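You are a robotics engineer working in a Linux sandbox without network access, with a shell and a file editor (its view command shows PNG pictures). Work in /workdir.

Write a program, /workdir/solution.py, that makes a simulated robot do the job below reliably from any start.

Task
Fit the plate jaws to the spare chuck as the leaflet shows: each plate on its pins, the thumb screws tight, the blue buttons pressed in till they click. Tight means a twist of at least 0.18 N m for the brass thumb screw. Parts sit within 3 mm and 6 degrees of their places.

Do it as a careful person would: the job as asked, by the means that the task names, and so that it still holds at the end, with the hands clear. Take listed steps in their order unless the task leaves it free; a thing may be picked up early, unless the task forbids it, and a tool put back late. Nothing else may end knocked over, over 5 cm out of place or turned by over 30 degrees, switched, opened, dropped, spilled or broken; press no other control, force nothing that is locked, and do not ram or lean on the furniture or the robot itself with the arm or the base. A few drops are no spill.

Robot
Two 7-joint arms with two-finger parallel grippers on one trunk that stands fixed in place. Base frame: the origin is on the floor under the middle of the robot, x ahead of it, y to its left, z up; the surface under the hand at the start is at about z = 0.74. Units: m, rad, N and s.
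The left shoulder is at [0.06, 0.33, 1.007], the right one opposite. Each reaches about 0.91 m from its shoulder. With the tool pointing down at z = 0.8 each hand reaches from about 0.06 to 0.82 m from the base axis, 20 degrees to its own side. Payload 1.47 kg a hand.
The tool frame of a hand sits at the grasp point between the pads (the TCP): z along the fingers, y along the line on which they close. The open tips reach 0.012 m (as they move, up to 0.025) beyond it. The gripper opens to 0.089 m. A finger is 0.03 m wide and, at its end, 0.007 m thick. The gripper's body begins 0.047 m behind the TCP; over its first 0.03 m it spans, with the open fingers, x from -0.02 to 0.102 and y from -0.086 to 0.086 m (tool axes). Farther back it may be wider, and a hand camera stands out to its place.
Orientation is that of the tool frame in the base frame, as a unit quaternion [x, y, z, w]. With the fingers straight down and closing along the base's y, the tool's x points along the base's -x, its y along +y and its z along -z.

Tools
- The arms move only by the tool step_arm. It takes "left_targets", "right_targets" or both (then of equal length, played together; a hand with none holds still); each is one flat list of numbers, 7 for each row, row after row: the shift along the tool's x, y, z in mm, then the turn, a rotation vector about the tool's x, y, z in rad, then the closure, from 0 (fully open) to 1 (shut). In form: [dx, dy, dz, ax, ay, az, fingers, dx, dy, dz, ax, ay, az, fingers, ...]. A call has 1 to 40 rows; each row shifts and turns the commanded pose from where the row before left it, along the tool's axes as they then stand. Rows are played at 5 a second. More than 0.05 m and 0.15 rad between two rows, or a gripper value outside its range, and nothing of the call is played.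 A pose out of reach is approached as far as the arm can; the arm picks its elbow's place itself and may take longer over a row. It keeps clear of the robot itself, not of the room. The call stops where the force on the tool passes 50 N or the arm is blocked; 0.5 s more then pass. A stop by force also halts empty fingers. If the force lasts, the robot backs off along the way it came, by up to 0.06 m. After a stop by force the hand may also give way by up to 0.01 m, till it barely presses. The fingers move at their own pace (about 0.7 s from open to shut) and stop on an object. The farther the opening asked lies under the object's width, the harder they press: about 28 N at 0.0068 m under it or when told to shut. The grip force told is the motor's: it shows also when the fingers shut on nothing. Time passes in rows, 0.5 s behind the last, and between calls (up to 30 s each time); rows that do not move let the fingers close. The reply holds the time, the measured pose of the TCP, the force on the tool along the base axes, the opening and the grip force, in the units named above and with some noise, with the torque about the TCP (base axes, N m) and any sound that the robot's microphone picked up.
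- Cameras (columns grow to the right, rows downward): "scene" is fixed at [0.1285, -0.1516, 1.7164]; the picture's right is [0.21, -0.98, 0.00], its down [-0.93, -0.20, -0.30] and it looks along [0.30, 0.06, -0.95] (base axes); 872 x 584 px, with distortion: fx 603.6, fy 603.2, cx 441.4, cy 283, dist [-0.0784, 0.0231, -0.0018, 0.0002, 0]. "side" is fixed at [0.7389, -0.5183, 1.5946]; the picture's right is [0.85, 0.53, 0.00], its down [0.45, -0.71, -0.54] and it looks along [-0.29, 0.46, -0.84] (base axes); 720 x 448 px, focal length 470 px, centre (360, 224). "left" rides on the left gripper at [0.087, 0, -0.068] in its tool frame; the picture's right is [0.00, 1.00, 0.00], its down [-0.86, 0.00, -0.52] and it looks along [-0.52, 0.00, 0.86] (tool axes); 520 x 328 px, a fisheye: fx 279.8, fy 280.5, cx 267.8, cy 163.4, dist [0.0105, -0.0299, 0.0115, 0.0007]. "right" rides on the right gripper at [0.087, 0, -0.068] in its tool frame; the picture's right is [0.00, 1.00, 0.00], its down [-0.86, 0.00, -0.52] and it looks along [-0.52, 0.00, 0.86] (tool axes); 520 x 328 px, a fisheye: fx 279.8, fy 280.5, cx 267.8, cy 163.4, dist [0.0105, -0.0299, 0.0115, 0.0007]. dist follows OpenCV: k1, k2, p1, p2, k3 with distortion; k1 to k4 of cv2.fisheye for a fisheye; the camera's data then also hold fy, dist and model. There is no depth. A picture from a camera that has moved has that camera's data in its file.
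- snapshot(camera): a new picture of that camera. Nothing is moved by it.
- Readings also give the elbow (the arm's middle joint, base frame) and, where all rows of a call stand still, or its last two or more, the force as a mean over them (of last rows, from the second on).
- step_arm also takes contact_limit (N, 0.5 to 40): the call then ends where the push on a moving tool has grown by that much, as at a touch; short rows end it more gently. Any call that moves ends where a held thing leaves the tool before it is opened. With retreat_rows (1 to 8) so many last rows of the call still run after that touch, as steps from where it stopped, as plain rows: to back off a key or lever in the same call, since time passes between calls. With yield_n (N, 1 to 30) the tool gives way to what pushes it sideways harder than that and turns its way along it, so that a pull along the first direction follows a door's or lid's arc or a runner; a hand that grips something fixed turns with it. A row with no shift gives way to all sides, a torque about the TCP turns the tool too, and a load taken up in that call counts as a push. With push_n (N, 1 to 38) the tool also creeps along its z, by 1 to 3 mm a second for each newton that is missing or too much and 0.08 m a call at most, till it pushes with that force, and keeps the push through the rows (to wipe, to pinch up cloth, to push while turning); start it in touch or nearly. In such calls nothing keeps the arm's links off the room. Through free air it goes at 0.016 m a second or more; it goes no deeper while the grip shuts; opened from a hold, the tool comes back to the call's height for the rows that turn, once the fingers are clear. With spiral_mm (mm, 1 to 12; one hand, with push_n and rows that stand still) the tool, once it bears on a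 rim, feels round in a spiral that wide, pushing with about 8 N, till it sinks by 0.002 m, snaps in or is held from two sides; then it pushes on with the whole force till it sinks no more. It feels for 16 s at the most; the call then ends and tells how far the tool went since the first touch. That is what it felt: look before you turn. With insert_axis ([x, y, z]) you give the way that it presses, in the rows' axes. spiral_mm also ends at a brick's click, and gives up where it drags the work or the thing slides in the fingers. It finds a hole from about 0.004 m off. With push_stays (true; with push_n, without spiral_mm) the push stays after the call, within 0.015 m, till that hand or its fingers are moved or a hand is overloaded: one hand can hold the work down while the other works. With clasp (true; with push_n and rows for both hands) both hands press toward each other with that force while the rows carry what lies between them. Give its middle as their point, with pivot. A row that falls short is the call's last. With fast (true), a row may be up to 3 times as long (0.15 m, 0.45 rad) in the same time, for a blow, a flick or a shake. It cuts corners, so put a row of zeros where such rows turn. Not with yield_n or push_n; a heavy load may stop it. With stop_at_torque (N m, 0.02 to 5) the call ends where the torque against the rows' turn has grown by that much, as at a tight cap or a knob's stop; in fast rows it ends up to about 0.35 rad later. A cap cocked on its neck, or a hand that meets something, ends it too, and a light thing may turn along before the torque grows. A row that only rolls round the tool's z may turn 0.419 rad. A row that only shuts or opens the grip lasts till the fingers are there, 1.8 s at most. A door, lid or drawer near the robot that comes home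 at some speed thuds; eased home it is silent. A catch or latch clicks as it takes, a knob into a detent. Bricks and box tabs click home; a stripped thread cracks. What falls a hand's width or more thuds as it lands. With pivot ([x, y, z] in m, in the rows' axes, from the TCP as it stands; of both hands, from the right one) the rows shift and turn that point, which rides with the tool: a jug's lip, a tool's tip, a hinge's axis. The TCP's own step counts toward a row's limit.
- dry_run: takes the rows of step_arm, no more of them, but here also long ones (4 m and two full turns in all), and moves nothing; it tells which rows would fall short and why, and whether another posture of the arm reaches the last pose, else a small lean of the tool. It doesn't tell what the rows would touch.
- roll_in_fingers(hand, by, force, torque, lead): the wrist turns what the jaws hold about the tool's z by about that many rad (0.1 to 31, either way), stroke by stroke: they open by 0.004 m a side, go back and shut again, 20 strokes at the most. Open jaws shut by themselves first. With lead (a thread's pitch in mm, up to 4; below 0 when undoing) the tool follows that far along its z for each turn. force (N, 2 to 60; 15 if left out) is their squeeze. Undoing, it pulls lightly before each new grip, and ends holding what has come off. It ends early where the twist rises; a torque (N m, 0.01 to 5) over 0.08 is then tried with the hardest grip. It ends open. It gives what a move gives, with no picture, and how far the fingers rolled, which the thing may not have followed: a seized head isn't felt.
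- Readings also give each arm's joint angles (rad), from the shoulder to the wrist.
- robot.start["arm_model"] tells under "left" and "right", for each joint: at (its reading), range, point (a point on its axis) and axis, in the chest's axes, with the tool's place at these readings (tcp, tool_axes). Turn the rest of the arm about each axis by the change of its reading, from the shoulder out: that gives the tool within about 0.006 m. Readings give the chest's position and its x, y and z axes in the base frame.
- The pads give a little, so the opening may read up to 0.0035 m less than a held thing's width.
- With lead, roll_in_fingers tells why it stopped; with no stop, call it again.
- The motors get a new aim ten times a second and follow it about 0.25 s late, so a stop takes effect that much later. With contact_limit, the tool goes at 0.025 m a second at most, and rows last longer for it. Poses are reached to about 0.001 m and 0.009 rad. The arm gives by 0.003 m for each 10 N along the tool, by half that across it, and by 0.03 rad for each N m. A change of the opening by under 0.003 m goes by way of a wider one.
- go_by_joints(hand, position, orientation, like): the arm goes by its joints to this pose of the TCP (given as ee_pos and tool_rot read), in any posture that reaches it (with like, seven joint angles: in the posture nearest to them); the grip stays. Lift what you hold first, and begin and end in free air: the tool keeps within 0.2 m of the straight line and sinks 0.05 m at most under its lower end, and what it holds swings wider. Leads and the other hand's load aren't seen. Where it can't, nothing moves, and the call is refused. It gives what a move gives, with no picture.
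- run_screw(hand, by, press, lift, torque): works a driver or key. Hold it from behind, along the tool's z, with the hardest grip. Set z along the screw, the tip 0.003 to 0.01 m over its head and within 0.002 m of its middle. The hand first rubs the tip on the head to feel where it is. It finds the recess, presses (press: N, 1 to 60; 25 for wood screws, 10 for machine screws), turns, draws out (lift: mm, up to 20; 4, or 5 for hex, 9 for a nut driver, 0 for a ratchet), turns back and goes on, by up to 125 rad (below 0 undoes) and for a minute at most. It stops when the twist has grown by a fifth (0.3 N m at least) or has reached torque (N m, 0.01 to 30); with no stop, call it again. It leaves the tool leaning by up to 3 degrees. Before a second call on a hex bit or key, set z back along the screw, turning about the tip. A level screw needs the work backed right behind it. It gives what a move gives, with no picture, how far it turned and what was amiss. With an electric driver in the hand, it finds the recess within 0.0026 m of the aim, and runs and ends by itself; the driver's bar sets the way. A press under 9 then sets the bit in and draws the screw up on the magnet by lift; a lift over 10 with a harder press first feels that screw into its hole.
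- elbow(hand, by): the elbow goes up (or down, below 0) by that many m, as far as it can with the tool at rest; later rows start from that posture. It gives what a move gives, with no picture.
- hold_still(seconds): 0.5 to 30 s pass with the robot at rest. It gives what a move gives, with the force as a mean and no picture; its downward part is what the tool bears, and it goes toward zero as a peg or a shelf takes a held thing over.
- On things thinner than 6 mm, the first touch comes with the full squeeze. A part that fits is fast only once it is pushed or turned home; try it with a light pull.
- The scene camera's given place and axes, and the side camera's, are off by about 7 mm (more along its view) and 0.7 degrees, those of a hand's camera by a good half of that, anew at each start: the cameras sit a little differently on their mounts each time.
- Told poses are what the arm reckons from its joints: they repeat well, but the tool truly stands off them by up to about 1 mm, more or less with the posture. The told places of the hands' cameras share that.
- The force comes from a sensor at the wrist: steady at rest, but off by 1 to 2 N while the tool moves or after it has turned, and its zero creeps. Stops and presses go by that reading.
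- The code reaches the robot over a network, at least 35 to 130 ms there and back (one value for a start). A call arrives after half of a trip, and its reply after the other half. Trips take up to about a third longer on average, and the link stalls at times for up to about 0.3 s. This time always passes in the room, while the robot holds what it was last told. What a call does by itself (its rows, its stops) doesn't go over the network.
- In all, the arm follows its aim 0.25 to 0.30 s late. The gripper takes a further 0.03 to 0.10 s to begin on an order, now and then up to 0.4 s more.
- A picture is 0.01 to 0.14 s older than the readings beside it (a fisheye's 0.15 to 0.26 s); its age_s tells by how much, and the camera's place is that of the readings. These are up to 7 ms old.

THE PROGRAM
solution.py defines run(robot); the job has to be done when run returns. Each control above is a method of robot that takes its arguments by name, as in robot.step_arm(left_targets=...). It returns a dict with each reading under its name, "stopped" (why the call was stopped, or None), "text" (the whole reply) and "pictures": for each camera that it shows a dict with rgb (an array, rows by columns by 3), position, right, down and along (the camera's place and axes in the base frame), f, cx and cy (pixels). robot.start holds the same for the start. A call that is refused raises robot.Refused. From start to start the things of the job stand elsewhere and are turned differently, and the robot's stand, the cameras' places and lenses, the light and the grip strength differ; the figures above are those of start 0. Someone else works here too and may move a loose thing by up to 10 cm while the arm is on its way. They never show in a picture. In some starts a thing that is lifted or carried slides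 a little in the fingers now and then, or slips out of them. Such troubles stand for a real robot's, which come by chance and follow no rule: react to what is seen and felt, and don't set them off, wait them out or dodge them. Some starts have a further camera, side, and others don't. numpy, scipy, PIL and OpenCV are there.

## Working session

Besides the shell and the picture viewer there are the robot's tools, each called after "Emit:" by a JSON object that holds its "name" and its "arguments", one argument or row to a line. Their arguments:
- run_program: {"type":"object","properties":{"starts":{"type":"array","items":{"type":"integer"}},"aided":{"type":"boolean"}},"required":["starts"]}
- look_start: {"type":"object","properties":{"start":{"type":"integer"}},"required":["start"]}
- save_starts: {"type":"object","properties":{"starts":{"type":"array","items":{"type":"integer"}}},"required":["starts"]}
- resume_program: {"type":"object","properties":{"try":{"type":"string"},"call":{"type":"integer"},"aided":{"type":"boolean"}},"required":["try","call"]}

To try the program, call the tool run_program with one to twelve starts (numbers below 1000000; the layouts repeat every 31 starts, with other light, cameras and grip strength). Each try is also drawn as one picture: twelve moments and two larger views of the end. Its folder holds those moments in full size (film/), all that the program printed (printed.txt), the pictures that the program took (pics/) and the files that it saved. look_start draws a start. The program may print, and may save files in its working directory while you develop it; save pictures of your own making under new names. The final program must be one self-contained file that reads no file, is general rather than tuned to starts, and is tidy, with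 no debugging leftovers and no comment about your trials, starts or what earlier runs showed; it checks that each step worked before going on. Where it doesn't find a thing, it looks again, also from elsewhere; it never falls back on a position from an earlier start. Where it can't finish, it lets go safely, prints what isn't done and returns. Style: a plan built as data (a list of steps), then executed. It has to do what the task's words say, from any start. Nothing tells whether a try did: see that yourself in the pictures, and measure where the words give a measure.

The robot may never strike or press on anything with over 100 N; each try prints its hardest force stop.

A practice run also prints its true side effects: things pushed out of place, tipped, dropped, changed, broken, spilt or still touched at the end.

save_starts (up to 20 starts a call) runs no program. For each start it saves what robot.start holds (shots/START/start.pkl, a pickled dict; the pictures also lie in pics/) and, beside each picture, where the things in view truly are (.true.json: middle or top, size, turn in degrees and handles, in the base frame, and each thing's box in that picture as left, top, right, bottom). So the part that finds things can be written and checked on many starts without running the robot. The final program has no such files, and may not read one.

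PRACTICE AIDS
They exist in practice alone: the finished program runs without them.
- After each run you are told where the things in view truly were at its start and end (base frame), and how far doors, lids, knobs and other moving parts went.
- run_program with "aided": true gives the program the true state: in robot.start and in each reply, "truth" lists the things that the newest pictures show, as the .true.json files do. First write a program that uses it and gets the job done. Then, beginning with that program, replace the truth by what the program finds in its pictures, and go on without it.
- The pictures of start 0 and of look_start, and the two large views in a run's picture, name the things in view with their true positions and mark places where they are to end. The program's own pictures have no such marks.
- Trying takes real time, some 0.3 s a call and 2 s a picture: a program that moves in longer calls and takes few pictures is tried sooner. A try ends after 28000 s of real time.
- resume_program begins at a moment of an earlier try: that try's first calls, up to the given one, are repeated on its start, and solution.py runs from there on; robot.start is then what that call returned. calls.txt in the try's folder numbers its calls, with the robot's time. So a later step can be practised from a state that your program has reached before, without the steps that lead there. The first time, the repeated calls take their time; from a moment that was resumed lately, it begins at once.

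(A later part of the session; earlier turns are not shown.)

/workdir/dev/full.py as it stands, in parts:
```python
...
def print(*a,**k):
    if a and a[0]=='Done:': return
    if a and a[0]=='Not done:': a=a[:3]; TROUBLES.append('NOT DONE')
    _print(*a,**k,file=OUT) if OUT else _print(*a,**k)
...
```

```bash
cd /workdir && cat src/c_arm.py; cat runs/043_start1006/printed.txt; ls runs/043_start1006; tail -60 runs/043_start1006/calls.txt | cut -c1-220
```

```text
# ---------------------------------------------------------------- the arms

SHOULDER_BERTH, FOREARM_RADIUS = 0.21, 0.085


class Chain:
    """The kinematics of one arm, in the base frame."""

    def __init__(self, start, side):
        model, chest = start["arm_model"][side], np.array(start["chest position"])
        self.at = np.array(model["at"])
        self.points, self.axes = np.array(model["point"]) + chest, unit(np.array(model["axis"]))
        self.tool = pose(model["tcp"] + chest, Rotation.from_matrix(np.transpose(model["tool_axes"])).as_matrix())
        self.sense = self.axes[0, 2]

    def forward(self, q):
        T, points, axes = np.eye(4), [], []
        for point, axis, angle in zip(self.points, self.axes, q - self.at):
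            points.append(apply(T, point))
            axes.append(T[:3, :3] @ axis)
            R = turn(axis * angle)
            T = T @ pose(point - R @ point, R)
        return T @ self.tool, np.array(points), np.array(axes)

    def bearing(self, p):
        return np.arctan2(p[1] - self.points[0, 1], p[0] - self.points[0, 0])

    def posture(self, T):
        """Joint angles for this pose with the elbow up, or None if they come near a limit."""
        bearing = self.bearing(T[:3, 3])
        q = np.array([self.sense * bearing, 0.2, 0, 1.9, 0, 1.1, self.sense * wrap(bearing - hand_yaw(T[:3, :3]))])
        free = [0, 1, 3, 4, 5, 6]
        for _ in range(18):
            now, points, axes = self.forward(q)
            miss = np.r_[T[:3, 3] - now[:3, 3], 0.3 * cv2.Rodrigues(T[:3, :3] @ now[:3, :3].T)[0][:, 0]]
            if np.linalg.norm(miss) < 0.5 * MM:
                easy = 0.65 < q[3] < 2.95 and abs(q[4]) < 1.7 and 0.25 < q[5] < 2.6 and abs(q[6]) < 2.7
                return q if easy and abs(q[1]) < 1.8 else None
            J = np.vstack([np.cross(axes, now[:3, 3] - points).T, 0.3 * axes.T])[:, free]
            step = np.linalg.solve(J.T @ J + 1e-4 * np.eye(6), J.T @ miss)
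            q[free] += step * min(1, 0.4 / np.abs(step).max())
        return None


class Arm:
    """One arm with its hand and camera; takes and gives poses in the board frame."""

    def __init__(self, robot, side):
        self.robot, self.side = robot, side
        self.chain = Chain(robot.start, side)
        self.board = pose([0.5, 0, TABLE_HEIGHT])
        self.closure = 0.0
        self.reply = robot.start
        self.aim = self.measured()
        picture = robot.start["pictures"][side]
        self.told_mount = inverse(self.chain.tool) @ pose(picture["position"], camera_axes(picture))
        self.mount = self.told_mount
        self.wood = np.zeros(2)
        self.postures, self.failed = {}, []
        # How many buttons this hand has been heard to click in, less those that popped out again.
        self.clicks = 0

    def reading(self, name):
        return np.array(self.reply[f"{self.side}_{name}"])

    def measured(self):
        return pose(self.reading("ee_pos"), Rotation.from_quat(self.reading("tool_rot")).as_matrix())

    @property
    def pose(self):
        return inverse(self.board) @ self.measured()

    @property
    def gap(self):
        return float(self.reading("finger_gap"))

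    def heard(self, sound):
        return str(self.reply.get("heard", "")).count(sound)

    def bearing(self, p):
        """The direction from the shoulder to a place."""
        return self.chain.bearing(apply(self.board, p)) - np.arctan2(self.board[1, 0], self.board[0, 0])

    def posture(self, T):
        """The joint angles for about this pose, or None."""
        T = self.board @ T
        key = tuple(np.round(T[:3] / [0.04, 0.04, 0.04, 20 * MM]).ravel())
        if key not in self.postures:
            self.postures[key] = self.chain.posture(T)
        return self.postures[key]

    def reaches(self, T):
        return self.posture(T) is not None

    def eased(self, T, nearest=-1.0):
        """The pose through which the hand comes to this one: not steep, not stretched, and with x at least nearest."""
        out = (T[:3, 3] - apply(inverse(self.board), self.chain.points[0])) * [1, 1, 0]
        eased = shifted(upright(T) if is_steep(T) else T, -unit(out) * max(np.linalg.norm(out) - 0.62, 0))
        eased[0, 3] = max(eased[0, 3], nearest)
        return eased if self.reaches(eased) else T

    def can_work_at(self, T, terrain):
        """Whether the hand can come down to this pose, with the wrist and the forearm clear of the terrain."""
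        twist = wrap(hand_yaw(T) - self.bearing(T[:3, 3]))
        if abs(twist) > 2.7 or not (self.reaches(T) and self.reaches(shifted(T, 70 * MM * UP))):
            return False
        q = self.posture(T)
        forearm = np.linspace(*self.chain.forward(q)[1][3:5], 6)
        # With its roll near a quarter turn the forearm sags, as the arm chooses its elbow's place.
        sagged = apply(inverse(self.board), forearm) - np.interp(abs(q[4]), (0.5, 1.5), in_mm(10, 50)) * UP
        ball = unit(np.vstack([-UP, np.c_[circle(8), -np.ones(8)], np.c_[circle(8), np.zeros(8)]])) * FOREARM_RADIUS
        return (np.linalg.norm(forearm - self.chain.points[0] * [1, -1, 1], axis=1).min() > SHOULDER_BERTH
                and terrain.room(sagged[:, None] + ball).min() > 5 * MM)

    def distrust(self, poses):
        """For each pose, how many poses like it have failed."""
        return sum((np.linalg.norm(poses[..., :3, 3] - T[:3, 3], axis=-1) < 25 * MM)
                   & (np.sum(poses[..., :3, :3] * T[:3, :3], axis=(-1, -2)) > 1 + 2 * np.cos(18 * DEG))
                   for T in self.failed)

    def take(self, reply, kept=False):
        """Note a reply. Unless the aim is known to be kept, the tool's pose is the new aim."""
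        self.reply = reply
        self.clicks += self.heard("snap") - self.heard("pop")
        if reply["stopped"] or not kept:
            self.aim = self.measured()
        return reply

    def play(self, steps=(), rest=1, **options):
        """Send one row for each step: a base frame pose for the tool, or a closure for the fingers."""
        steps = list(steps) + [None] * rest
        for first in range(0, len(steps), 40):
            aim, closure, rows = self.aim, self.closure, []
            for step in steps[first:first + 40]:
                last, aim = aim, step if np.ndim(step) else aim
                closure = step if np.isscalar(step) else closure
                change = inverse(last) @ aim
                rows += [*change[:3, 3] / MM, *turn_vector(change[:3, :3]), closure]
            reply = self.robot.step_arm(**{f"{self.side}_targets": [float(x) for x in rows]}, **options)
            self.aim, self.closure = aim, closure
            if self.take(reply, kept="push_n" not in options)["stopped"]:
                break
        return self.reply

    def way(self, start, goal, stride):
        """Poses along a straight line; the hand turns the way round that its last joint allows."""
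        ends = []
        for T in (start, goal):
            bearing, yaw = self.chain.bearing(T[:3, 3]), hand_yaw(T[:3, :3])
            ends.append((bearing - wrap(bearing - yaw), turn(-yaw * UP) @ T[:3, :3]))
        (yaw0, lean0), (yaw1, lean1) = ends
        lean, shift = turn_vector(lean0.T @ lean1), goal[:3, 3] - start[:3, 3]
        count = max(np.linalg.norm(shift) / stride, np.hypot(yaw1 - yaw0, np.linalg.norm(lean)) / 0.13, 1)
        return [pose(start[:3, 3] + s * shift, turn((yaw0 + s * (yaw1 - yaw0)) * UP) @ lean0 @ turn(s * lean))
                for s in np.linspace(0, 1, int(np.ceil(count - 0.02)) + 1)[1:]]

    def aims(self, goals, stride):
        aims = [self.aim]
        for goal in goals:
            if not np.allclose(aims[-1], self.board @ goal):
                aims += self.way(aims[-1], self.board @ goal, stride)
        return aims[1:]

    def move(self, *goals, stride=40 * MM, **options):
        return self.play(self.aims(goals, stride), **options)

    def glide(self, goals, stride):
        """Move through free air; gives whether the tool arrived. What it misses its aim by corrects the later moves."""
        if self.move(*goals, stride=stride)["stopped"]:
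            raise Trouble(f"the {self.side} arm was {self.reply['stopped']}")
        off = inverse(self.aim) @ self.measured()
        miss = max(np.linalg.norm(off[:3, 3]) / MM, np.linalg.norm(turn_vector(off[:3, :3])) / (0.6 * DEG))
        share = 1.0 if miss > 1.4 else 0.5
        self.aim = self.aim @ pose(share * off[:3, 3], turn(share * turn_vector(off[:3, :3])))
        return miss < 5

    def fly(self, *goals, stride=40 * MM):
        if not (self.glide(goals, stride) or self.glide(goals[-1:], stride)):
            self.failed.append(goals[-1])
            raise Trouble(f"the {self.side} arm falls short of a pose")

    def feel(self, goal, force, stride=5 * MM):
        """Move slowly until the tool is there or meets this force; gives how far it still is from there."""
        sinking = goal[2, 3] < self.pose[2, 3]
        if "left the tool" in (self.move(goal, stride=stride, contact_limit=force)["stopped"] or ""):
            raise Trouble("the thing has slipped out of the fingers")
        if sinking and "leant" in self.reply["text"]:
            self.failed.append(goal)
            raise Trouble(f"the {self.side} forearm touches something")
        return np.linalg.norm(self.pose[:3, 3] - goal[:3, 3])

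    def swing(self, goal):
        """Go to a pose in free air by the joints, which also puts the elbow back up."""
        T = self.board @ goal
        q = self.chain.posture(T)
        if q is None:
            raise Trouble(f"the {self.side} arm cannot reach a pose")
        self.take(self.robot.go_by_joints(hand=self.side, position=T[:3, 3].tolist(), like=q.tolist(),
                                          orientation=Rotation.from_matrix(T[:3, :3]).as_quat().tolist()))

    @property
    def stray(self):
        """How far the upper arm has turned away from the posture with the elbow up."""
        return abs(self.reading("joint angles")[2])

    def raise_elbow(self):
        if self.stray > 0.35:
            with suppress(self.robot.Refused):
                self.take(self.robot.elbow(hand=self.side, by=0.15))

    def set_gap(self, gap, now=True):
        self.closure = closure_for(gap)
        if now:
            self.play()

    def view_of(self, picture):
        axes = camera_axes(picture) @ self.told_mount[:3, :3].T
        tool = inverse(self.board) @ pose(self.reading("ee_pos"), axes)
        view = View(picture, tool @ self.mount, tool)
        view.gap, view.wood = self.gap, self.wood
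        return view

    def look(self):
        return self.view_of(self.robot.snapshot(camera=self.side)["pictures"][self.side])

    def looking_at(self, target, yaw, tilt, distance):
        """Tool pose that puts the target in the middle of the picture."""
        R = hand_turn(yaw, tilt)
        return pose(target - R @ apply(self.told_mount, [0, 0, distance]), R)

    def calibrate(self, views):
        """Fit the camera's seat on the hand and the board's pose to the holes in several views."""
        for view in views:
            score, found = find_pattern(view, KIT_HOLES, turned=2, moved=40 * MM)
            if score >= 5:
                view.camera = inverse(found) @ view.camera
        for within, least in ((7 * MM, 2), (4 * MM, 2), (3 * MM, 3), (1.5 * MM, 3)):
            matches = [view.match(KIT_HOLES, within) for view in views]
            if sum(len(kept) >= 4 for kept, _ in matches) < least:
                raise Trouble(f"the {self.side} camera shows too few holes")

            def tools(x):
                return [shifted(inverse(nudge(x[6:12])) @ view.tool, own * MM)
                        for view, own in zip(views, x[12:].reshape(-1, 3))]

            def misses(x):
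                mount = self.mount @ nudge(x[:6])
                return np.concatenate([(view.project(KIT_HOLES[kept, :3], tool @ mount) - pixels).ravel()
                                       for view, tool, (kept, pixels) in zip(views, tools(x), matches)]
                                      + [x[:6] * 0.01, x[9:11] * 0.2, x[12:] * 0.4,
                                         [0.5 * (x[8] + (self.board[2, 3] - TABLE_HEIGHT) / MM)]])

            x = least_squares(misses, np.zeros(12 + 3 * len(views)), loss="soft_l1", f_scale=0.3).x
            self.mount, self.board = self.mount @ nudge(x[:6]), self.board @ nudge(x[6:12])
            for view, tool in zip(views, tools(x)):
                view.tool, view.camera = inverse(nudge(x[6:12])) @ view.tool, tool @ self.mount
        self.wood = np.median(np.hstack([wood_hues(view) for view in views]), axis=1) + self.wood
        for view in views:
            view.tool, view.wood = view.camera @ inverse(self.mount), self.wood


def closure_for(gap):
    return float(np.clip(1 - gap / FULL_GAP, 0, 1))


def camera_axes(picture):
    return Rotation.from_matrix(np.transpose([picture["right"], picture["down"], picture["along"]])).as_matrix()


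Done: find the board
Done: find the plates, screws and buttons
Done: stand awkward screws and buttons in the racks
Done: set a plate on the pins of the right jaw
Done: set a plate on the pins of the left jaw
Done: set a plate on the pins of the far jaw
Done: set a plate on the pins of the near jaw
Done: set a thumb screw into the right plate
Done: set a thumb screw into the left plate
Done: set a thumb screw into the far plate
Done: set a thumb screw into the near plate
Done: run down the thumb screw of the right plate
Done: run down the thumb screw of the left plate
Done: run down the thumb screw of the far plate
Done: run down the thumb screw of the near plate
Done: tighten the thumb screw of the right plate
Done: tighten the thumb screw of the left plate
Done: tighten the thumb screw of the far plate
Done: tighten the thumb screw of the near plate
Done: set button 1 into the far plate
Done: set button 2 into the far plate
Done: set button 1 into the right plate
press button 1 of the right plate till it clicks: a button does not click
Done: set button 1 into the right plate
press button 1 of the right plate till it clicks: a button does not click
Done: set button 1 into the right plate
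press button 1 of the right plate till it clicks: a button does not click
Done: set button 1 into the right plate
press button 1 of the right plate till it clicks: a button does not click
Done: set button 1 into the right plate
Not done:
  press button 1 of the right plate till it clicks
  set button 2 into the right plate
  press button 2 of the right plate till it clicks
  set button 1 into the left plate
  press button 1 of the left plate till it clicks
  set button 2 into the left plate
  press button 2 of the left plate till it clicks
  set button 1 into the near plate
  press button 1 of the near plate till it clicks
  set button 2 into the near plate
  press button 2 of the near plate till it clicks
  look the work over
  take the hands clear
calls.txt
film
film.png
pics
printed.txt
solution.py
508 1042.2 s step_arm
509 1044.4 s step_arm
510 1046.0 s step_arm
511 1047.9 s step_arm
512 1050.3 s step_arm
513 1052.0 s step_arm
514 1052.8 s step_arm
515 1053.8 s step_arm
516 1056.7 s step_arm
517 1056.8 s snapshot
518 1061.3 s step_arm
519 1061.4 s snapshot
520 1065.8 s step_arm
521 1065.9 s snapshot
522 1070.2 s step_arm
523 1070.3 s snapshot
524 1075.6 s step_arm
525 1075.7 s snapshot
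526 1078.7 s step_arm
527 1079.7 s step_arm
528 1080.8 s step_arm
529 1082.4 s step_arm
530 1082.5 s snapshot
531 1084.4 s step_arm
532 1086.3 s step_arm
533 1088.1 s step_arm
534 1089.6 s step_arm
535 1091.9 s step_arm
536 1093.5 s step_arm
537 1095.8 s step_arm
538 1097.8 s step_arm
539 1099.5 s step_arm
540 1101.7 s step_arm
541 1104.1 s step_arm
542 1106.0 s step_arm
543 1108.2 s step_arm
544 1110.5 s step_arm
545 1112.1 s step_arm
546 1113.9 s step_arm
547 1116.4 s step_arm
548 1118.0 s step_arm
549 1118.8 s step_arm
550 1119.8 s step_arm
551 1122.1 s step_arm
552 1122.2 s snapshot
553 1126.8 s step_arm
554 1126.8 s snapshot
555 1131.2 s step_arm
556 1131.3 s snapshot
557 1135.7 s step_arm
558 1135.8 s snapshot
559 1141.1 s step_arm
560 1141.2 s snapshot
561 1144.2 s step_arm
562 1145.2 s step_arm
563 1146.8 s step_arm
564 1148.4 s step_arm
565 1148.5 s snapshot
566 1149.4 s step_arm
567 1152.8 s step_arm
```

View /workdir/runs/043_start1006/film.png

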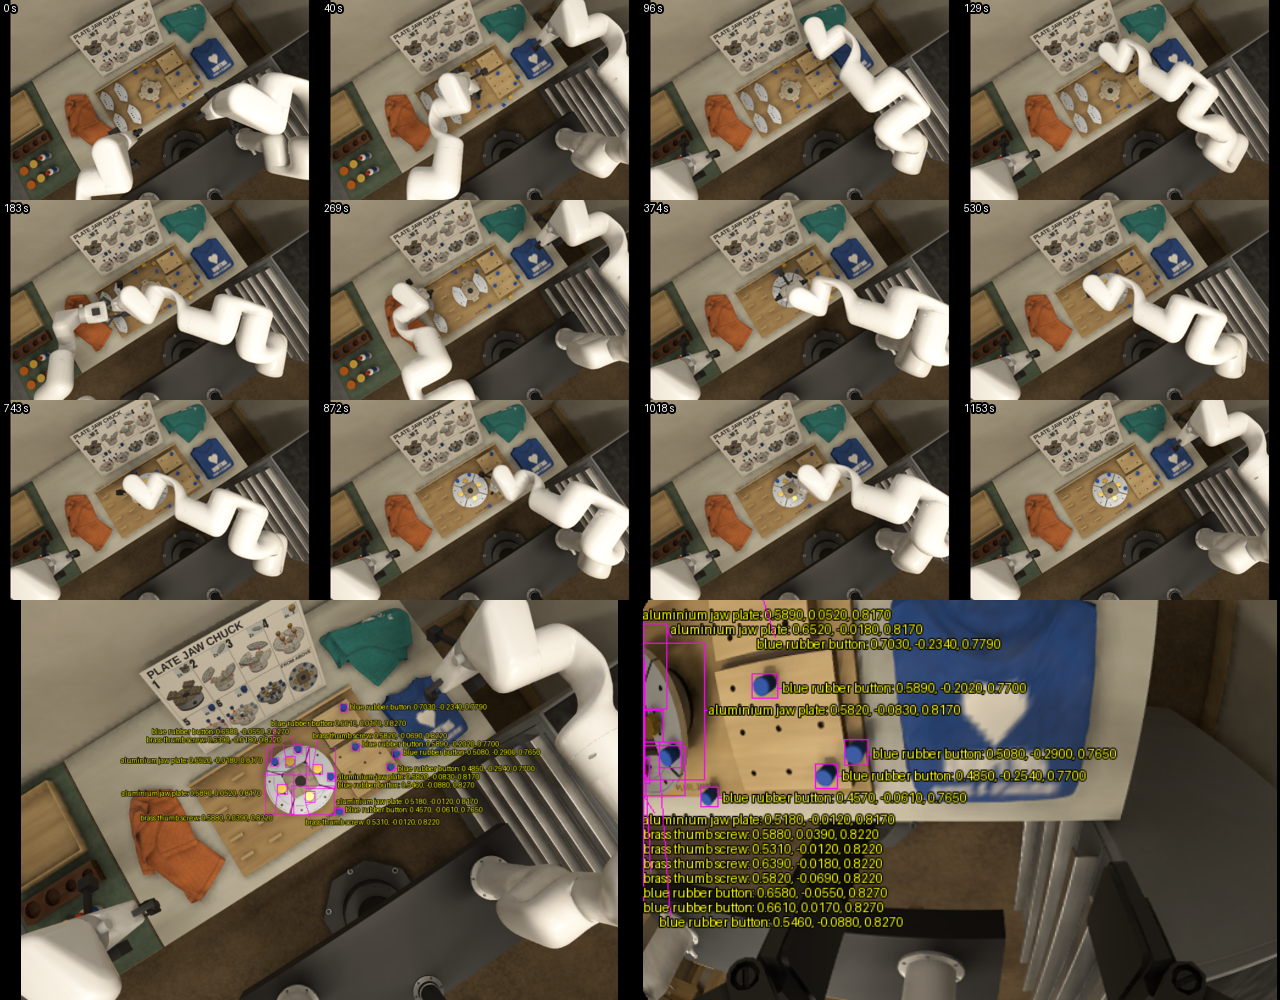

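```bash
cd /workdir && sed -n 395,510p runs/043_start1006/calls.txt | awk '{printf "%s %s %s | ", $1,$2,$4} END {print ""}'; ls runs/043_start1006/pics | tail -50 | tr '\n' ' '; cat dev/rec.py dev/full.py
```

```text
395 840.8 step_arm | 396 842.8 step_arm | 397 843.9 step_arm | 398 845.5 step_arm | 399 845.6 snapshot | 400 849.6 step_arm | 401 849.8 snapshot | 402 852.6 step_arm | 403 853.6 step_arm | 404 855.3 step_arm | 405 860.1 step_arm | 406 860.2 snapshot | 407 861.5 step_arm | 408 863.5 step_arm | 409 864.5 step_arm | 410 866.2 step_arm | 411 866.3 snapshot | 412 869.1 step_arm | 413 869.2 snapshot | 414 872.0 step_arm | 415 873.2 step_arm | 416 874.9 step_arm | 417 876.7 step_arm | 418 876.8 snapshot | 419 878.1 step_arm | 420 880.3 step_arm | 421 881.3 step_arm | 422 883.0 step_arm | 423 883.0 snapshot | 424 884.6 step_arm | 425 886.6 step_arm | 426 888.2 step_arm | 427 889.7 step_arm | 428 891.9 step_arm | 429 893.5 step_arm | 430 895.8 step_arm | 431 897.8 step_arm | 432 899.5 step_arm | 433 901.7 step_arm | 434 904.2 step_arm | 435 906.0 step_arm | 436 908.3 step_arm | 437 910.5 step_arm | 438 912.1 step_arm | 439 914.0 step_arm | 440 916.5 step_arm | 441 918.1 step_arm | 442 918.9 step_arm | 443 919.9 step_arm | 444 922.4 step_arm | 445 922.5 snapshot | 446 927.1 step_arm | 447 927.2 snapshot | 448 931.6 step_arm | 449 931.7 snapshot | 450 936.1 step_arm | 451 936.2 snapshot | 452 938.1 step_arm | 453 939.7 go_by_joints | 454 944.2 step_arm | 455 944.3 snapshot | 456 947.2 step_arm | 457 948.4 step_arm | 458 949.4 step_arm | 459 951.1 step_arm | 460 951.1 snapshot | 461 953.1 step_arm | 462 955.0 step_arm | 463 956.6 step_arm | 464 958.1 step_arm | 465 960.4 step_arm | 466 962.0 step_arm | 467 964.3 step_arm | 468 966.5 step_arm | 469 968.1 step_arm | 470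 970.4 step_arm | 471 973.2 step_arm | 472 974.8 step_arm | 473 977.0 step_arm | 474 979.1 step_arm | 475 980.9 step_arm | 476 982.8 step_arm | 477 985.2 step_arm | 478 986.9 step_arm | 479 987.7 step_arm | 480 988.7 step_arm | 481 991.2 step_arm | 482 991.3 snapshot | 483 995.8 step_arm | 484 995.9 snapshot | 485 1000.2 step_arm | 486 1000.3 snapshot | 487 1004.7 step_arm | 488 1004.8 snapshot | 489 1009.1 step_arm | 490 1009.2 snapshot | 491 1012.0 step_arm | 492 1013.2 step_arm | 493 1014.3 step_arm | 494 1015.9 step_arm | 495 1016.0 snapshot | 496 1018.3 step_arm | 497 1020.2 step_arm | 498 1021.9 step_arm | 499 1023.3 step_arm | 500 1025.7 step_arm | 501 1027.3 step_arm | 502 1029.5 step_arm | 503 1031.8 step_arm | 504 1033.4 step_arm | 505 1035.6 step_arm | 506 1038.3 step_arm | 507 1039.9 step_arm | 508 1042.2 step_arm | 509 1044.4 step_arm | 510 1046.0 step_arm | 
472_right.json 472_right.png 495_right.json 495_right.png 497_right.json 497_right.png 499_right.json 499_right.png 501_right.json 501_right.png 505_right.json 505_right.png 510_right.json 510_right.png 533_right.json 533_right.png 535_right.json 535_right.png 537_right.json 537_right.png 539_right.json 539_right.png 541_right.json 541_right.png 546_right.json 546_right.png 569_right.json 569_right.png 571_right.json 571_right.png 573_right.json 573_right.png 575_right.json 575_right.png 578_right.json 578_right.png 583_right.json 583_right.png 605_right.json 605_right.png 607_right.json 607_right.png 609_right.json 609_right.png 612_right.json 612_right.png 614_right.json 614_right.png 619_right.json 619_right.png import pickle, time, traceback
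np.set_printoptions(precision=2, suppress=True, linewidth=200)
Arm.force=property(lambda s: s.board[:3,:3].T@s.reading('ft_force'))
class Rec:
    def __init__(s, robot):
        s.r=robot; s.start=robot.start; s.Refused=robot.Refused; s.log=[('start',{},robot.start)]; s.t0=time.time(); s.extra={}
    def __getattr__(s, name):
        def f(**k):
            r=getattr(s.r,name)(**k); s.log.append((name,k,r))
            if r.get('stopped') or r.get('heard'): print('[%d]       %s %s'%(len(s.log)-1,(r.get('stopped') or '').replace('stopped in ','').split('; the comm')[0][:90],'HEARD '+r['heard'] if r.get('heard') else ''))
            return r
        return f
    def dump(s):
        pickle.dump((s.log,s.extra),open('log.pkl','wb'))
        print('calls',len(s.log),'real',round(time.time()-s.t0))
def recorded(fn):
    def run(robot):
        r=Rec(robot)
        try: fn(r)
        except Exception: print(traceback.format_exc())
        finally: r.dump()
    return run
def show(a,tag=''):
    T=a.pose
    print('[%d] %-10s p'%(len(a.robot.log)-1,tag),T[:3,3]*1e3,'yaw %.2f'%(hand_yaw(T[:3,:3])/DEG),'lean',T[:2,2]/DEG,'F',a.force,'T',a.reading('ft_torque'),'gap %.1f'%(a.gap*1e3),'t',a.reply.get('t'))


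# ---- development logging
import functools
REC=None
def P(*a): print('[%d]'%(len(REC.log)-1),*a,flush=True)
def pd(p): return '%s%s lean %d h %d'%(p.kind.name[:2],(p.centre*1e3).round(1),p.lean/DEG,np.arctan2(p.axis[1],p.axis[0])/DEG)
def md(m):
    hold=m.part.moved(inverse(m.grip))
    return '%s | %s w%.0f risk %.1f bend %d x %.0f d %.1f yaw %d tilt %d roll %d -> %s'%(pd(m.part),m.arm.side,m.width*1e3,m.risk,round(np.arctan2(hold.axis[0],hold.axis[2])/DEG),hold.centre[0]*1e3,(tip_reach(m.width)-hold.centre[2])*1e3,hand_yaw(m.grip)/DEG,np.arcsin(m.grip[2,0])/DEG,np.arcsin(m.grip[2,1])/DEG,pd(m.target))
def patch(cls,name):
    def deco(f):
        old=getattr(cls,name); setattr(cls,name,lambda *a,**k:f(old,*a,**k))
    return deco
def note(kind,*a): REC.extra.setdefault('ev',[]).append((len(REC.log)-1,kind,*a))
def pp(p): return (p.kind.name,p.centre.copy(),p.axis.copy())
@patch(Arm,'look')
def _(old,arm):
    v=old(arm); note('view',arm.side,v.camera.copy(),v.tool.copy(),v.gap,v.wood.copy(),arm.board.copy()); return v
@patch(Arm,'feel')
def _(old,arm,goal,force,*a):
    d=old(arm,goal,force,*a); P('    feel %.0fN left %.1f F'%(force,d*1e3),arm.force,'gap %.1f'%(arm.gap*1e3)); return d
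@patch(Fitter,'carry')
def _(old,f,m):
    P('  carry',md(m),'t',m.arm.reply['t']); note('carry',pp(m.part),m.grip,m.width,pp(m.target),m.arm.side); return old(f,m)
@patch(Fitter,'grasp')
def _(old,f,arm,*a):
    try: return old(f,arm,*a)
    finally: P('    grasp gap %.1f force %.1f stray %.1f'%(arm.gap*1e3,arm.reading('gripper_force'),arm.stray))
@patch(Arm,'raise_elbow')
def _(old,arm):
    q,t,T=arm.stray,arm.reply['t'],arm.pose; old(arm)
    if q>0.35: P('      elbow %s %.1f -> %.1f  %.1fs moved %.1f'%(arm.side,q,arm.stray,arm.reply['t']-t,np.linalg.norm(arm.pose[:3,3]-T[:3,3])*1e3))
@patch(Bench,'straighten')
def _(old,f,arm):
    q,t=arm.stray,arm.reply['t']; old(f,arm); P('      straighten %s %.1f -> %.1f  %.1fs'%(arm.side,q,arm.stray,arm.reply['t']-t))
@patch(Bench,'locate_chuck')
def _(old,f,view,*a,**k):
    c=f.chuck; old(f,view,*a,**k); note('chuck',f.chuck.copy())
    P('    chuck','NOT LOCATED' if c is f.chuck else '%s yaw %.2f'%(f.chuck[:2,3]*1e3,turn_vector(f.chuck[:3,:3])[2]/DEG))
_refine=refine; LAST=[None]
def refine(views,part,held=False,**o):
    r=_refine(views,part,held,**o); LAST[0]=r; return r
_borne_out=borne_out
def borne_out(view,part,*a):
    r=_borne_out(view,part,*a); s,share=LAST[0]
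    if not STOCK[0]: note('confirm',pp(part),pp(s),share)
    if not STOCK[0] and not (INSPECT[0] and r): P('    confirm',part.kind.name[:2],'ok' if r else 'NO','share %.2f'%share,'shift',(s.centre-part.centre)*1e3,'ang %.1f'%(angle_between(s.axis,part.axis)/DEG))
    return r
INSPECT=[False]
@patch(Bench,'inspect')
def _(old,f):
    INSPECT[0]=True
    try: r=old(f)
    finally: INSPECT[0]=False
    P('  inspect',r); return r
@patch(Fitter,'in_hand')
def _(old,f,view,held,*a):
    r=old(f,view,held,*a); s,share=LAST[0]; note('in_hand',pp(held),pp(r),share)
    P('    in hand share %.2f'%share,'shift',(r.centre-held.centre)*1e3,'ang %.1f'%(angle_between(r.axis,held.axis)/DEG),'tip',(r.at(r.kind.tip)-held.at(r.kind.tip))*1e3); return r
@patch(Bench,'take_stock')
def _(old,f,views):
    before=list(f.parts); t=time.process_time(); STOCK[0]=True; old(f,views); STOCK[0]=False
    P('  stock: %d views, %d plates, %d screws, %d buttons, %.1fs'%(len(views),len(f.plates),len(f.loose(SCREW)),len(f.loose(BUTTON)),time.process_time()-t))
    for p in f.parts:
        if all(np.linalg.norm(p.centre-q.centre)>0.003 for q in before): print('        new',pd(p))
    for p in before:
        if p not in f.parts: print('        gone',pd(p))
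    for p in f.plates:
        if middle_of(p)[1]<0.135 or p[2,2]<0.998: print('        plate',ppl(p))
    note('stock',[pp(p) for p in f.parts],list(f.plates))
    if 'ground' not in REC.extra: REC.extra['ground']=(f.ground.heights*1e3).astype(np.uint8) if f.ground.heights.max()<0.255 else f.ground.heights.astype(np.float16)
    for a in f.arms: REC.extra[a.side[0].upper()+'b']=a.board; REC.extra[a.side[0].upper()+'m']=a.mount
_fit_plate=fit_plate
def fit_plate(views,guess,*a,**k):
    r=_fit_plate(views,guess,*a,**k)
    if len(views)==1 and not STOCK[0]:
        note('plate',guess,r)
        if r is None: P('    plate None')
        elif not INSPECT[0] or np.linalg.norm(turn_vector((inverse(guess)@r)[:3,:3]))>0.03: d=inverse(guess)@r; P('    plate off',d[:3,3]*1e3,turn_vector(d[:3,:3])/DEG)
    return r
STOCK=[False]
def true_plates():
    r=next((r for n,k,r in REC.log[::-1] if 'truth' in r),None)
    if r is None: return ''
    T=r['truth']; T=T['things'] if isinstance(T,dict) else T; B=REC.extra['Lb'][:3,3]
    return ' | '.join('%s t%s y%s'%(((np.array(t['centre'])-B)*1e3).round(),t.get('tilt'),t['yaw']) for t in T if 'plate' in t['name'] and (t.get('tilt') or t['centre'][1]-B[1]<0.14))
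def ppl(T): return '%s tilt %.0f yaw %.0f'%((middle_of(T)*1e3).round(),np.arccos(min(T[2,2],1))/DEG,np.arctan2(T[1,0],T[0,0])/DEG)
@patch(Fitter,'take_plate')
def _(old,f,arm,plate,grip):
    P('  take plate',arm.side,ppl(plate),'offset %.0f tilt %.0f'%(grip[1,3]*1e3,np.arcsin(grip[2,0])/DEG),'yaw %.0f'%(hand_yaw(plate@grip)/DEG),'t',arm.reply['t']); r=old(f,arm,plate,grip)
    if not r: P('    FLIPPED')
    return r
for _n in ('rest_plate','turn_over','make_room','seat_plate'):
    def _mk(n):
        @patch(Fitter,n)
        def _(old,f,*a):
            P('  '+n,ppl(a[0]) if n=='make_room' else '','t %.0f'%simt())
            try: return old(f,*a)
            finally: P('    true',true_plates())
    _mk(_n)
@patch(Fitter,'drag')
def _(old,f,plate,shifts):
    P('  drag',[(s[:2]*1e3).round() for s in shifts[:3]]); return old(f,plate,shifts)
MAX_TROUBLES,MAX_T=6,2200
class Stop(Exception): pass
TROUBLES=[]
def simt(): return next(r['t'] for n,k,r in REC.log[::-1] if 't' in r)
_attempt=attempt
def attempt(name,action,robot):
    if len(TROUBLES)>=MAX_TROUBLES or simt()>MAX_T: raise Stop()
    try: action(); P('OK' ,name,'t %.0f'%simt()); return True
    except (Trouble,robot.Refused) as e: P('TROUBLE',name+':',e,'t %.0f'%simt()); TROUBLES.append('[%d] %s: %s'%(len(REC.log)-1,name,e)); return False
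_print=print
def print(*a,**k):
    if a and a[0]=='Done:': return
    if a and a[0]=='Not done:': a=a[:3]; TROUBLES.append('NOT DONE')
    _print(*a,**k,file=OUT) if OUT else _print(*a,**k)
OUT=None
_run=run
def logged(robot):
    global REC,OUT
    REC=robot; OUT=open('dev.txt','w')
    try: _run(robot); end='FINISHED'
    except Stop: end='STOPPED'
    finally: OUT.close(); OUT=None
    print(*TROUBLES,sep='\n'); print(end,'sim t',simt(),'cpu %.0f'%time.process_time())
run=recorded(logged)
```

```bash
cd /workdir && cp solution.py dev/final_v9.py && cat > solution.py <<'EOF'
import numpy as np
def show(tag, r):
    print(tag, '|', r.get('t'), 'pos', np.round(r['right_ee_pos'],4), 'F', r['right_ft_force'], 'gap', r['right_finger_gap'], 'stopped', r.get('stopped'), 'heard', r.get('heard'))
def run(robot):
    r = robot.start
    print(r.get('text'))
    show('start', r)
    from scipy.spatial.transform import Rotation
    R = Rotation.from_quat(r['right_tool_rot']).as_matrix()
    up = R.T @ np.array([0,0,1.0])
    def rows(d, n):
        return [float(x) for _ in range(n) for x in [*(up*d/n), 0,0,0,1]]
    show('still', robot.step_arm(right_targets=rows(0,3)))
    show('pull', robot.step_arm(right_targets=rows(2,2)+rows(0,3)))
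    show('pull more', robot.step_arm(right_targets=rows(1,1)+rows(0,3)))
    show('back', robot.step_arm(right_targets=rows(-3,2)+rows(0,3)))
    show('push', robot.step_arm(right_targets=rows(-3,3)+rows(0,3)))
    show('push', robot.step_arm(right_targets=rows(-3,3)+rows(0,3)))
    show('back', robot.step_arm(right_targets=rows(6,3)+rows(0,3)))
    for k in range(8):
        show('pull %d'%k, robot.step_arm(right_targets=rows(1,1)+rows(0,3)))
    for k in range(12):
        show('push %d'%k, robot.step_arm(right_targets=rows(-1,1)+rows(0,3)))
EOF
```

```text
(no output)
```

Emit:
{"name": "resume_program", "arguments": {
  "try": "043_start1006",
  "call": 420
}}

```text
start 1006: the program ran to its end; ended at 920 s after 27 calls; force stops 0; side effects: jaw button is still touched; picture: runs/044_start1006/film.png
truly, at the start (base frame, m): aluminium jaw plate middle [0.523, 0.222, 0.765], turned -90.0 degrees; aluminium jaw plate middle [0.671, 0.222, 0.765], turned -90.0 degrees; aluminium jaw plate middle [0.523, 0.129, 0.765], turned -90.0 degrees; aluminium jaw plate middle [0.671, 0.129, 0.765], turned -90.0 degrees; brass thumb screw middle [0.732, -0.063, 0.769], turned 36.0 degrees; brass thumb screw middle [0.609, -0.302, 0.757], turned 39.0 degrees; brass thumb screw middle [0.432, -0.189, 0.757], turned -55.0 degrees; brass thumb screw middle [0.71, -0.116, 0.769], turned -70.0 degrees; blue rubber button middle [0.665, -0.107, 0.765], turned 178.0 degrees; blue rubber button middle [0.508, -0.29, 0.765], turned 62.0 degrees; blue rubber button middle [0.485, -0.254, 0.77], turned -90.0 degrees; blue rubber button middle [0.727, -0.001, 0.765], turned -10.0 degrees; blue rubber button middle [0.588, -0.202, 0.77], turned 38.0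 degrees; blue rubber button middle [0.457, -0.061, 0.765], turned -61.0 degrees; blue rubber button middle [0.421, -0.133, 0.749], turned 118.0 degrees; blue rubber button middle [0.488, -0.006, 0.765], turned 11.0 degrees
truly, at the end (base frame, m): aluminium jaw plate middle [0.518, -0.011, 0.817], turned 176.0 degrees; aluminium jaw plate middle [0.651, -0.019, 0.817], turned -3.0 degrees; aluminium jaw plate middle [0.581, -0.083, 0.817], turned -93.0 degrees; aluminium jaw plate middle [0.589, 0.052, 0.817], turned 85.0 degrees; brass thumb screw middle [0.588, 0.039, 0.822], turned 29.0 degrees; brass thumb screw middle [0.531, -0.012, 0.822], turned -61.0 degrees; brass thumb screw middle [0.639, -0.019, 0.822], turned -83.0 degrees; brass thumb screw middle [0.581, -0.069, 0.822], turned -160.0 degrees; blue rubber button middle [0.657, -0.055, 0.827], turned 178.0 degrees; blue rubber button middle [0.508, -0.29, 0.765], turned 62.0 degrees; blue rubber button middle [0.485, -0.254, 0.77], turned -90.0 degrees; blue rubber button middle [0.661, 0.016, 0.827], turned 50.0 degrees; blue rubber button middle [0.588, -0.202, 0.77], turned 38.0 degrees; blue rubber button middle [0.457, -0.061, 0.765], turned -61.0 degrees; blue rubber button middle [0.703, -0.234, 0.779], turned -123.0 degrees; blue rubber button middle [0.544, -0.088, 0.827], turned 11.0 degrees
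.1, -0.3] gap 0.02 stopped None heard None
pull more | 884.8 pos [ 0.5392 -0.0911  0.8544] F [-0.4, -0.2, -0.2] gap 0.02 stopped None heard None
back | 886.4 pos [ 0.5391 -0.091   0.8516] F [-0.5, 0.2, 0.3] gap 0.02 stopped None heard None
push | 888.2 pos [ 0.5393 -0.091   0.8516] F [-2.8, -1.0, 5.4] gap 0.02 stopped None heard None
push | 890.0 pos [ 0.5397 -0.0908  0.8513] F [-5.2, -2.3, 10.7] gap 0.02 stopped None heard None
back | 891.9 pos [ 0.5394 -0.0913  0.8514] F [-0.5, -0.1, 0.3] gap 0.02 stopped None heard None
pull 0 | 893.3 pos [ 0.5394 -0.0913  0.8523] F [0.0, 0.1, -0.3] gap 0.02 stopped None heard None
pull 1 | 894.7 pos [ 0.5392 -0.0914  0.8534] F [-0.2, 0.1, -0.3] gap 0.02 stopped None heard None
pull 2 | 896.1 pos [ 0.5395 -0.0913  0.8542] F [-0.1, -0.1, -0.3] gap 0.02 stopped None heard None
pull 3 | 897.6 pos [ 0.5395 -0.0914  0.8552] F [-0.3, -0.1, -0.3] gap 0.02 stopped None heard None
pull 4 | 899.0 pos [ 0.5393 -0.0913  0.8564] F [-0.1, -0.1, -0.3] gap 0.02 stopped None heard None
pull 5 | 900.4 pos [ 0.5394 -0.0913  0.8572] F [-0.3, -0.1, -0.2] gap 0.02 stopped None heard None
pull 6 | 901.9 pos [ 0.5395 -0.0914  0.8581] F [-0.2, 0.0, -0.3] gap 0.02 stopped None heard None
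pull 7 | 903.3 pos [ 0.5394 -0.0913  0.8593] F [-0.4, -0.1, -0.2] gap 0.02 stopped None heard None
push 0 | 904.7 pos [ 0.5395 -0.0912  0.8578] F [-0.5, 0.0, -0.5] gap 0.02 stopped None heard None
push 1 | 906.1 pos [ 0.5394 -0.0912  0.8572] F [-0.2, 0.0, -0.4] gap 0.02 stopped None heard None
push 2 | 907.6 pos [ 0.5393 -0.0914  0.8561] F [-0.4, -0.2, -0.5] gap 0.02 stopped None heard None
push 3 | 909.0 pos [ 0.5395 -0.0915  0.855 ] F [-0.1, -0.1, -0.6] gap 0.02 stopped None heard None
push 4 | 910.4 pos [ 0.5394 -0.0914  0.854 ] F [-0.3, -0.4, -0.5] gap 0.02 stopped None heard None
push 5 | 911.8 pos [ 0.5392 -0.0913  0.853 ] F [-0.4, -0.4, -0.7] gap 0.02 stopped None heard None
push 6 | 913.3 pos [ 0.5392 -0.0912  0.852 ] F [-0.4, -0.2, -0.5] gap 0.02 stopped None heard None
push 7 | 914.7 pos [ 0.5394 -0.0913  0.8514] F [-0.3, -0.4, 0.0] gap 0.02 stopped None heard None
push 8 | 916.1 pos [ 0.5395 -0.0912  0.8514] F [-0.3, -0.3, 2.0] gap 0.02 stopped None heard None
push 9 | 917.5 pos [ 0.5395 -0.0912  0.8514] F [-1.3, -0.8, 4.0] gap 0.02 stopped None heard None
push 10 | 919.0 pos [ 0.5396 -0.0912  0.8513] F [-2.3, -1.2, 5.9] gap 0.02 stopped None heard None
push 11 | 920.4 pos [ 0.5398 -0.0911  0.8513] F [-3.2, -1.6, 7.6] gap 0.02 stopped None heard None
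```

```bash
cd /workdir; head -c 2500 runs/044_start1006/printed.txt; echo; grep -n "click\|snap\|pop" -r runs/04[012]_*/dev.txt | awk -F'HEARD' '{print $2}' | sort | uniq -c | sort -rn | head -20
```

```text
t: 880.3
left_ee_pos: [0.4874, 0.4352, 1.0309]
left_tool_rot: [1.0, -0.002, 0.0, -0.003]
left_ft_force: [-0.4, 0.5, -0.3]
left_ft_torque: [-0.07, -0.06, 0.0]
left_finger_gap: 0.0889
left_gripper_force: 0.0
left_joint angles: [0.12, -0.14, -0.337, 2.002, -0.052, 1.272, -0.201]
left_elbow: [0.0701, 0.3458, 1.3041]
right_ee_pos: [0.5393, -0.0912, 0.8514]
right_tool_rot: [0.965, 0.261, 0.001, 0.0]
right_ft_force: [-0.5, -0.5, 0.3]
right_ft_torque: [0.0, -0.03, 0.01]
right_finger_gap: 0.02
right_gripper_force: 27.5
right_joint angles: [0.794, 0.372, -0.361, 1.936, 0.168, 0.862, -0.18]
right_elbow: [0.1799, -0.234, 1.2621]
right joints allow a turn about the tool's z of: [3.665, -3.142]
chest position: [0.0001, 0.0, 1.007]
chest axes: [[1.0, 0.0, 0.0], [0.0, 1.0, 0.0], [0.0, 0.0, 1.0]]
stopped in row 7 (right hand): the force on the tool changed by as much as was asked; the commanded pose now lies on the row's line, as far along as the tool got
start | 880.3 pos [ 0.5393 -0.0912  0.8514] F [-0.5, -0.5, 0.3] gap 0.02 stopped stopped in row 7 (right hand): the force on the tool changed by as much as was asked; the commanded pose now lies on the row's line, as far along as the tool got heard None
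still | 881.7 pos [ 0.5393 -0.091   0.8514] F [-0.4, -0.4, 0.1] gap 0.02 stopped None heard None
pull | 883.3 pos [ 0.5394 -0.0912  0.8532] F [-0.3, -0.1, -0.3] gap 0.02 stopped None heard None
pull more | 884.8 pos [ 0.5392 -0.0911  0.8544] F [-0.4, -0.2, -0.2] gap 0.02 stopped None heard None
back | 886.4 pos [ 0.5391 -0.091   0.8516] F [-0.5, 0.2, 0.3] gap 0.02 stopped None heard None
push | 888.2 pos [ 0.5393 -0.091   0.8516] F [-2.8, -1.0, 5.4] gap 0.02 stopped None heard None
push | 890.0 pos [ 0.5397 -0.0908  0.8513] F [-5.2, -2.3, 10.7] gap 0.02 stopped None heard None
back | 891.9 pos [ 0.5394 -0.0913  0.8514] F [-0.5, -0.1, 0.3] gap 0.02 stopped None heard None
pull 0 | 893.3 pos [ 0.5394 -0.0913  0.8523] F [0.0, 0.1, -0.3] gap 0.02 stopped None heard None
pull 1 | 894.7 pos [ 0.5392 -0.0914  0.8534] F [-0.2, 0.1, -0.3] gap 0.02 stopped None heard None
pull 2 | 896.1 pos [ 0.5395 -0.0913  0.8542] F [-0.1, -0.1, -0.3] gap 0.02 stopped None heard None
pull 3 | 897.6 pos [ 0.5395 -0.0914  0.8552] F [-0.3, -0.1, -0.3] gap 0.02 stopped None heard None
pull 4 | 899.0 pos [ 0.5393 -0.0913  0.8564] F [-0.1, -0.1, -0.3] gap 0.02 stopped None heard None
pull 5 | 900.4 pos [ 0.5394 -0.0913  0.8572] F [-0.3, -0.1, -0.2] gap 0.02 stopped None heard None
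pull 6 | 901.9 pos [ 0
    134  snap
     29 
```

```bash
cd /workdir && cat > solution.py <<'EOF'
import numpy as np
from scipy.spatial.transform import Rotation
def show(tag, r):
    print(tag, '|', np.round(np.array(r['right_ee_pos'])*1e3,1), 'F', r['right_ft_force'], 'T', r['right_ft_torque'][2], (r.get('stopped') or '')[:40], r.get('heard') or '')
def truth(r):
    T=r['truth']; T=T['things'] if isinstance(T,dict) else T
    for t in T:
        if t['centre'][2]>0.8: print({k:v for k,v in t.items() if k not in('box','size')})
def run(robot):
    r = robot.start
    truth(robot.snapshot(camera='right'))
    R = Rotation.from_quat(r['right_tool_rot']).as_matrix()
    def rows(d, n, az=0):
        return [float(x) for _ in range(n) for x in [*(R.T@np.array(d,float)/n), 0,0,az/n,1]]
    def go(tag,d,n=2,az=0,**k):
        r=robot.step_arm(right_targets=rows(d,n,az)+rows([0,0,0],1),**k); show(tag,r); return r
    go('push',[0,0,-3])
    for d in ([2,0,0],[-2,2,0],[-2,-2,0],[2,-2,0],[0,2,0]): go('wiggle',d)
    go('push more',[0,0,-8],4)
    go('back',[0,0,8],4)
    go('turn',[0,0,0],4,0.5); go('turn back',[0,0,0],4,-0.5)
    go('up',[0,0,6])
    go('out',[0,0,20],4)
    robot.snapshot(camera='right')
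    go('down',[0,0,-26],10,contact_limit=3)
    go('push',[0,0,-3])
    go('pull',[0,0,6])
    truth(robot.snapshot(camera='right'))
EOF
```

```text
(no output)
```

Emit:
{"name": "resume_program", "arguments": {
  "try": "043_start1006",
  "call": 420,
  "aided": true
}}

```text
start 1006: the program ran to its end; ended at 903 s after 18 calls; force stops 0; side effects: jaw button is still touched; picture: runs/045_start1006/film.png
truly, at the start (base frame, m): aluminium jaw plate middle [0.523, 0.222, 0.765], turned -90.0 degrees; aluminium jaw plate middle [0.671, 0.222, 0.765], turned -90.0 degrees; aluminium jaw plate middle [0.523, 0.129, 0.765], turned -90.0 degrees; aluminium jaw plate middle [0.671, 0.129, 0.765], turned -90.0 degrees; brass thumb screw middle [0.732, -0.063, 0.769], turned 36.0 degrees; brass thumb screw middle [0.609, -0.302, 0.757], turned 39.0 degrees; brass thumb screw middle [0.432, -0.189, 0.757], turned -55.0 degrees; brass thumb screw middle [0.71, -0.116, 0.769], turned -70.0 degrees; blue rubber button middle [0.665, -0.107, 0.765], turned 178.0 degrees; blue rubber button middle [0.508, -0.29, 0.765], turned 62.0 degrees; blue rubber button middle [0.485, -0.254, 0.77], turned -90.0 degrees; blue rubber button middle [0.727, -0.001, 0.765], turned -10.0 degrees; blue rubber button middle [0.588, -0.202, 0.77], turned 38.0 degrees; blue rubber button middle [0.457, -0.061, 0.765], turned -61.0 degrees; blue rubber button middle [0.421, -0.133, 0.749], turned 118.0 degrees; blue rubber button middle [0.488, -0.006, 0.765], turned 11.0 degrees
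truly, at the end (base frame, m): aluminium jaw plate middle [0.518, -0.011, 0.817], turned 177.0 degrees; aluminium jaw plate middle [0.652, -0.019, 0.817], turned -3.0 degrees; aluminium jaw plate middle [0.581, -0.083, 0.817], turned -93.0 degrees; aluminium jaw plate middle [0.589, 0.052, 0.817], turned 85.0 degrees; brass thumb screw middle [0.588, 0.039, 0.822], turned 29.0 degrees; brass thumb screw middle [0.531, -0.012, 0.822], turned -61.0 degrees; brass thumb screw middle [0.639, -0.019, 0.822], turned -83.0 degrees; brass thumb screw middle [0.581, -0.069, 0.822], turned -160.0 degrees; blue rubber button middle [0.657, -0.055, 0.827], turned 178.0 degrees; blue rubber button middle [0.508, -0.29, 0.765], turned 62.0 degrees; blue rubber button middle [0.485, -0.254, 0.77], turned -90.0 degrees; blue rubber button middle [0.661, 0.017, 0.827], turned 50.0 degrees; blue rubber button middle [0.588, -0.202, 0.77], turned 38.0 degrees; blue rubber button middle [0.457, -0.061, 0.765], turned -61.0 degrees; blue rubber button middle [0.703, -0.234, 0.779], turned -123.0 degrees; blue rubber button middle [0.544, -0.088, 0.83], turned 11.0 degrees
6, 0.827], 'yaw': 178.0, 'tilt': 0, 'foot_top_z': [0.814, 0.841]}
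{'name': 'blue rubber button', 'centre': [0.661, 0.016, 0.827], 'yaw': 50.0, 'tilt': 0, 'foot_top_z': [0.814, 0.841]}
{'name': 'blue rubber button', 'centre': [0.544, -0.088, 0.827], 'yaw': 11.0, 'tilt': 0, 'foot_top_z': [0.814, 0.841]}
push | [539.5 -91.  851.4] F [-2.9, -1.4, 5.4] T 0.0  
wiggle | [540.2 -91.1 851.4] F [-6.9, -2.1, 7.2] T 0.02  
wiggle | [540.1 -91.  851.4] F [-3.4, -3.1, 5.8] T 0.0  
wiggle | [539.6 -90.8 851.4] F [1.4, -0.1, 3.0] T 0.02  
wiggle | [539.7 -90.9 851.4] F [-1.4, 1.4, 4.3] T 0.02  
wiggle | [539.8 -90.9 851.4] F [-1.3, -0.3, 4.6] T 0.0  
push more | [540.2 -90.9 851.1] F [-8.6, -4.0, 18.8] T 0.02  
back | [540.3 -90.8 851.3] F [-0.1, -0.9, 4.4] T 0.0  
turn | [539.7 -88.6 851.4] F [-1.4, 2.1, 3.9] T 0.02  
turn back | [540.4 -91.6 851.5] F [-2.0, -1.5, 5.0] T 0.0  
up | [539.8 -91.3 854.8] F [0.2, 0.0, -0.4] T 0.0  
out | [539.3 -90.8 874.8] F [-0.4, 0.0, -0.4] T 0.0  
down | [539.7 -91.4 851.4] F [0.3, -0.1, 0.7] T 0.0 stopped in row 11 (right hand): the forc 
push | [539.8 -91.3 851.3] F [-2.4, -1.5, 5.9] T 0.01  
pull | [539.9 -91.1 854.4] F [0.0, -0.3, 0.1] T 0.0  
{'name': 'aluminium jaw plate', 'centre': [0.518, -0.011, 0.817], 'yaw': 177.0, 'tilt': 0, 'foot_top_z': [0.812, 0.822]}
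{'name': 'aluminium jaw plate', 'centre': [0.652, -0.019, 0.817], 'yaw': -3.0, 'tilt': 0, 'foot_top_z': [0.812, 0.822]}
{'name': 'aluminium jaw plate', 'centre': [0.581, -0.083, 0.817], 'yaw': -93.0, 'tilt': 180, 'foot_top_z': [0.812, 0.822]}
{'name': 'aluminium jaw plate', 'centre': [0.589, 0.052, 0.817], 'yaw': 85.0, 'tilt': 0, 'foot_top_z': [0.812, 0.822]}
{'name': 'brass thumb screw', 'centre': [0.588, 0.039, 0.822], 'yaw': 29.0, 'tilt': 0, 'foot_top_z': [0.805, 0.839]}
{'name': 'brass thumb screw', 'centre': [0.531, -0.012, 0.822], 'yaw': -61.0, 'tilt': 0, 'foot_top_z': [0.805, 0.839]}
{'name': 'brass thumb screw', 'centre': [0.639, -0.019, 0.822], 'yaw': -83.0, 'tilt': 0, 'foot_top_z': [0.805, 0.839]}
{'name': 'brass thumb screw', 'centre': [0.581, -0.069, 0.822], 'yaw': -160.0, 'tilt': 0, 'foot_top_z': [0.805, 0.839]}
{'name': 'blue rubber button', 'centre': [0.657, -0.055, 0.827], 'yaw': 178.0, 'tilt': 0, 'foot_top_z': [0.814, 0.841]}
{'name': 'blue rubber button', 'centre': [0.661, 0.017, 0.827], 'yaw': 50.0, 'tilt': 0, 'foot_top_z': [0.814, 0.841]}
{'name': 'blue rubber button', 'centre': [0.544, -0.088, 0.83], 'yaw': 11.0, 'tilt': 1, 'foot_top_z': [0.817, 0.844]}
```

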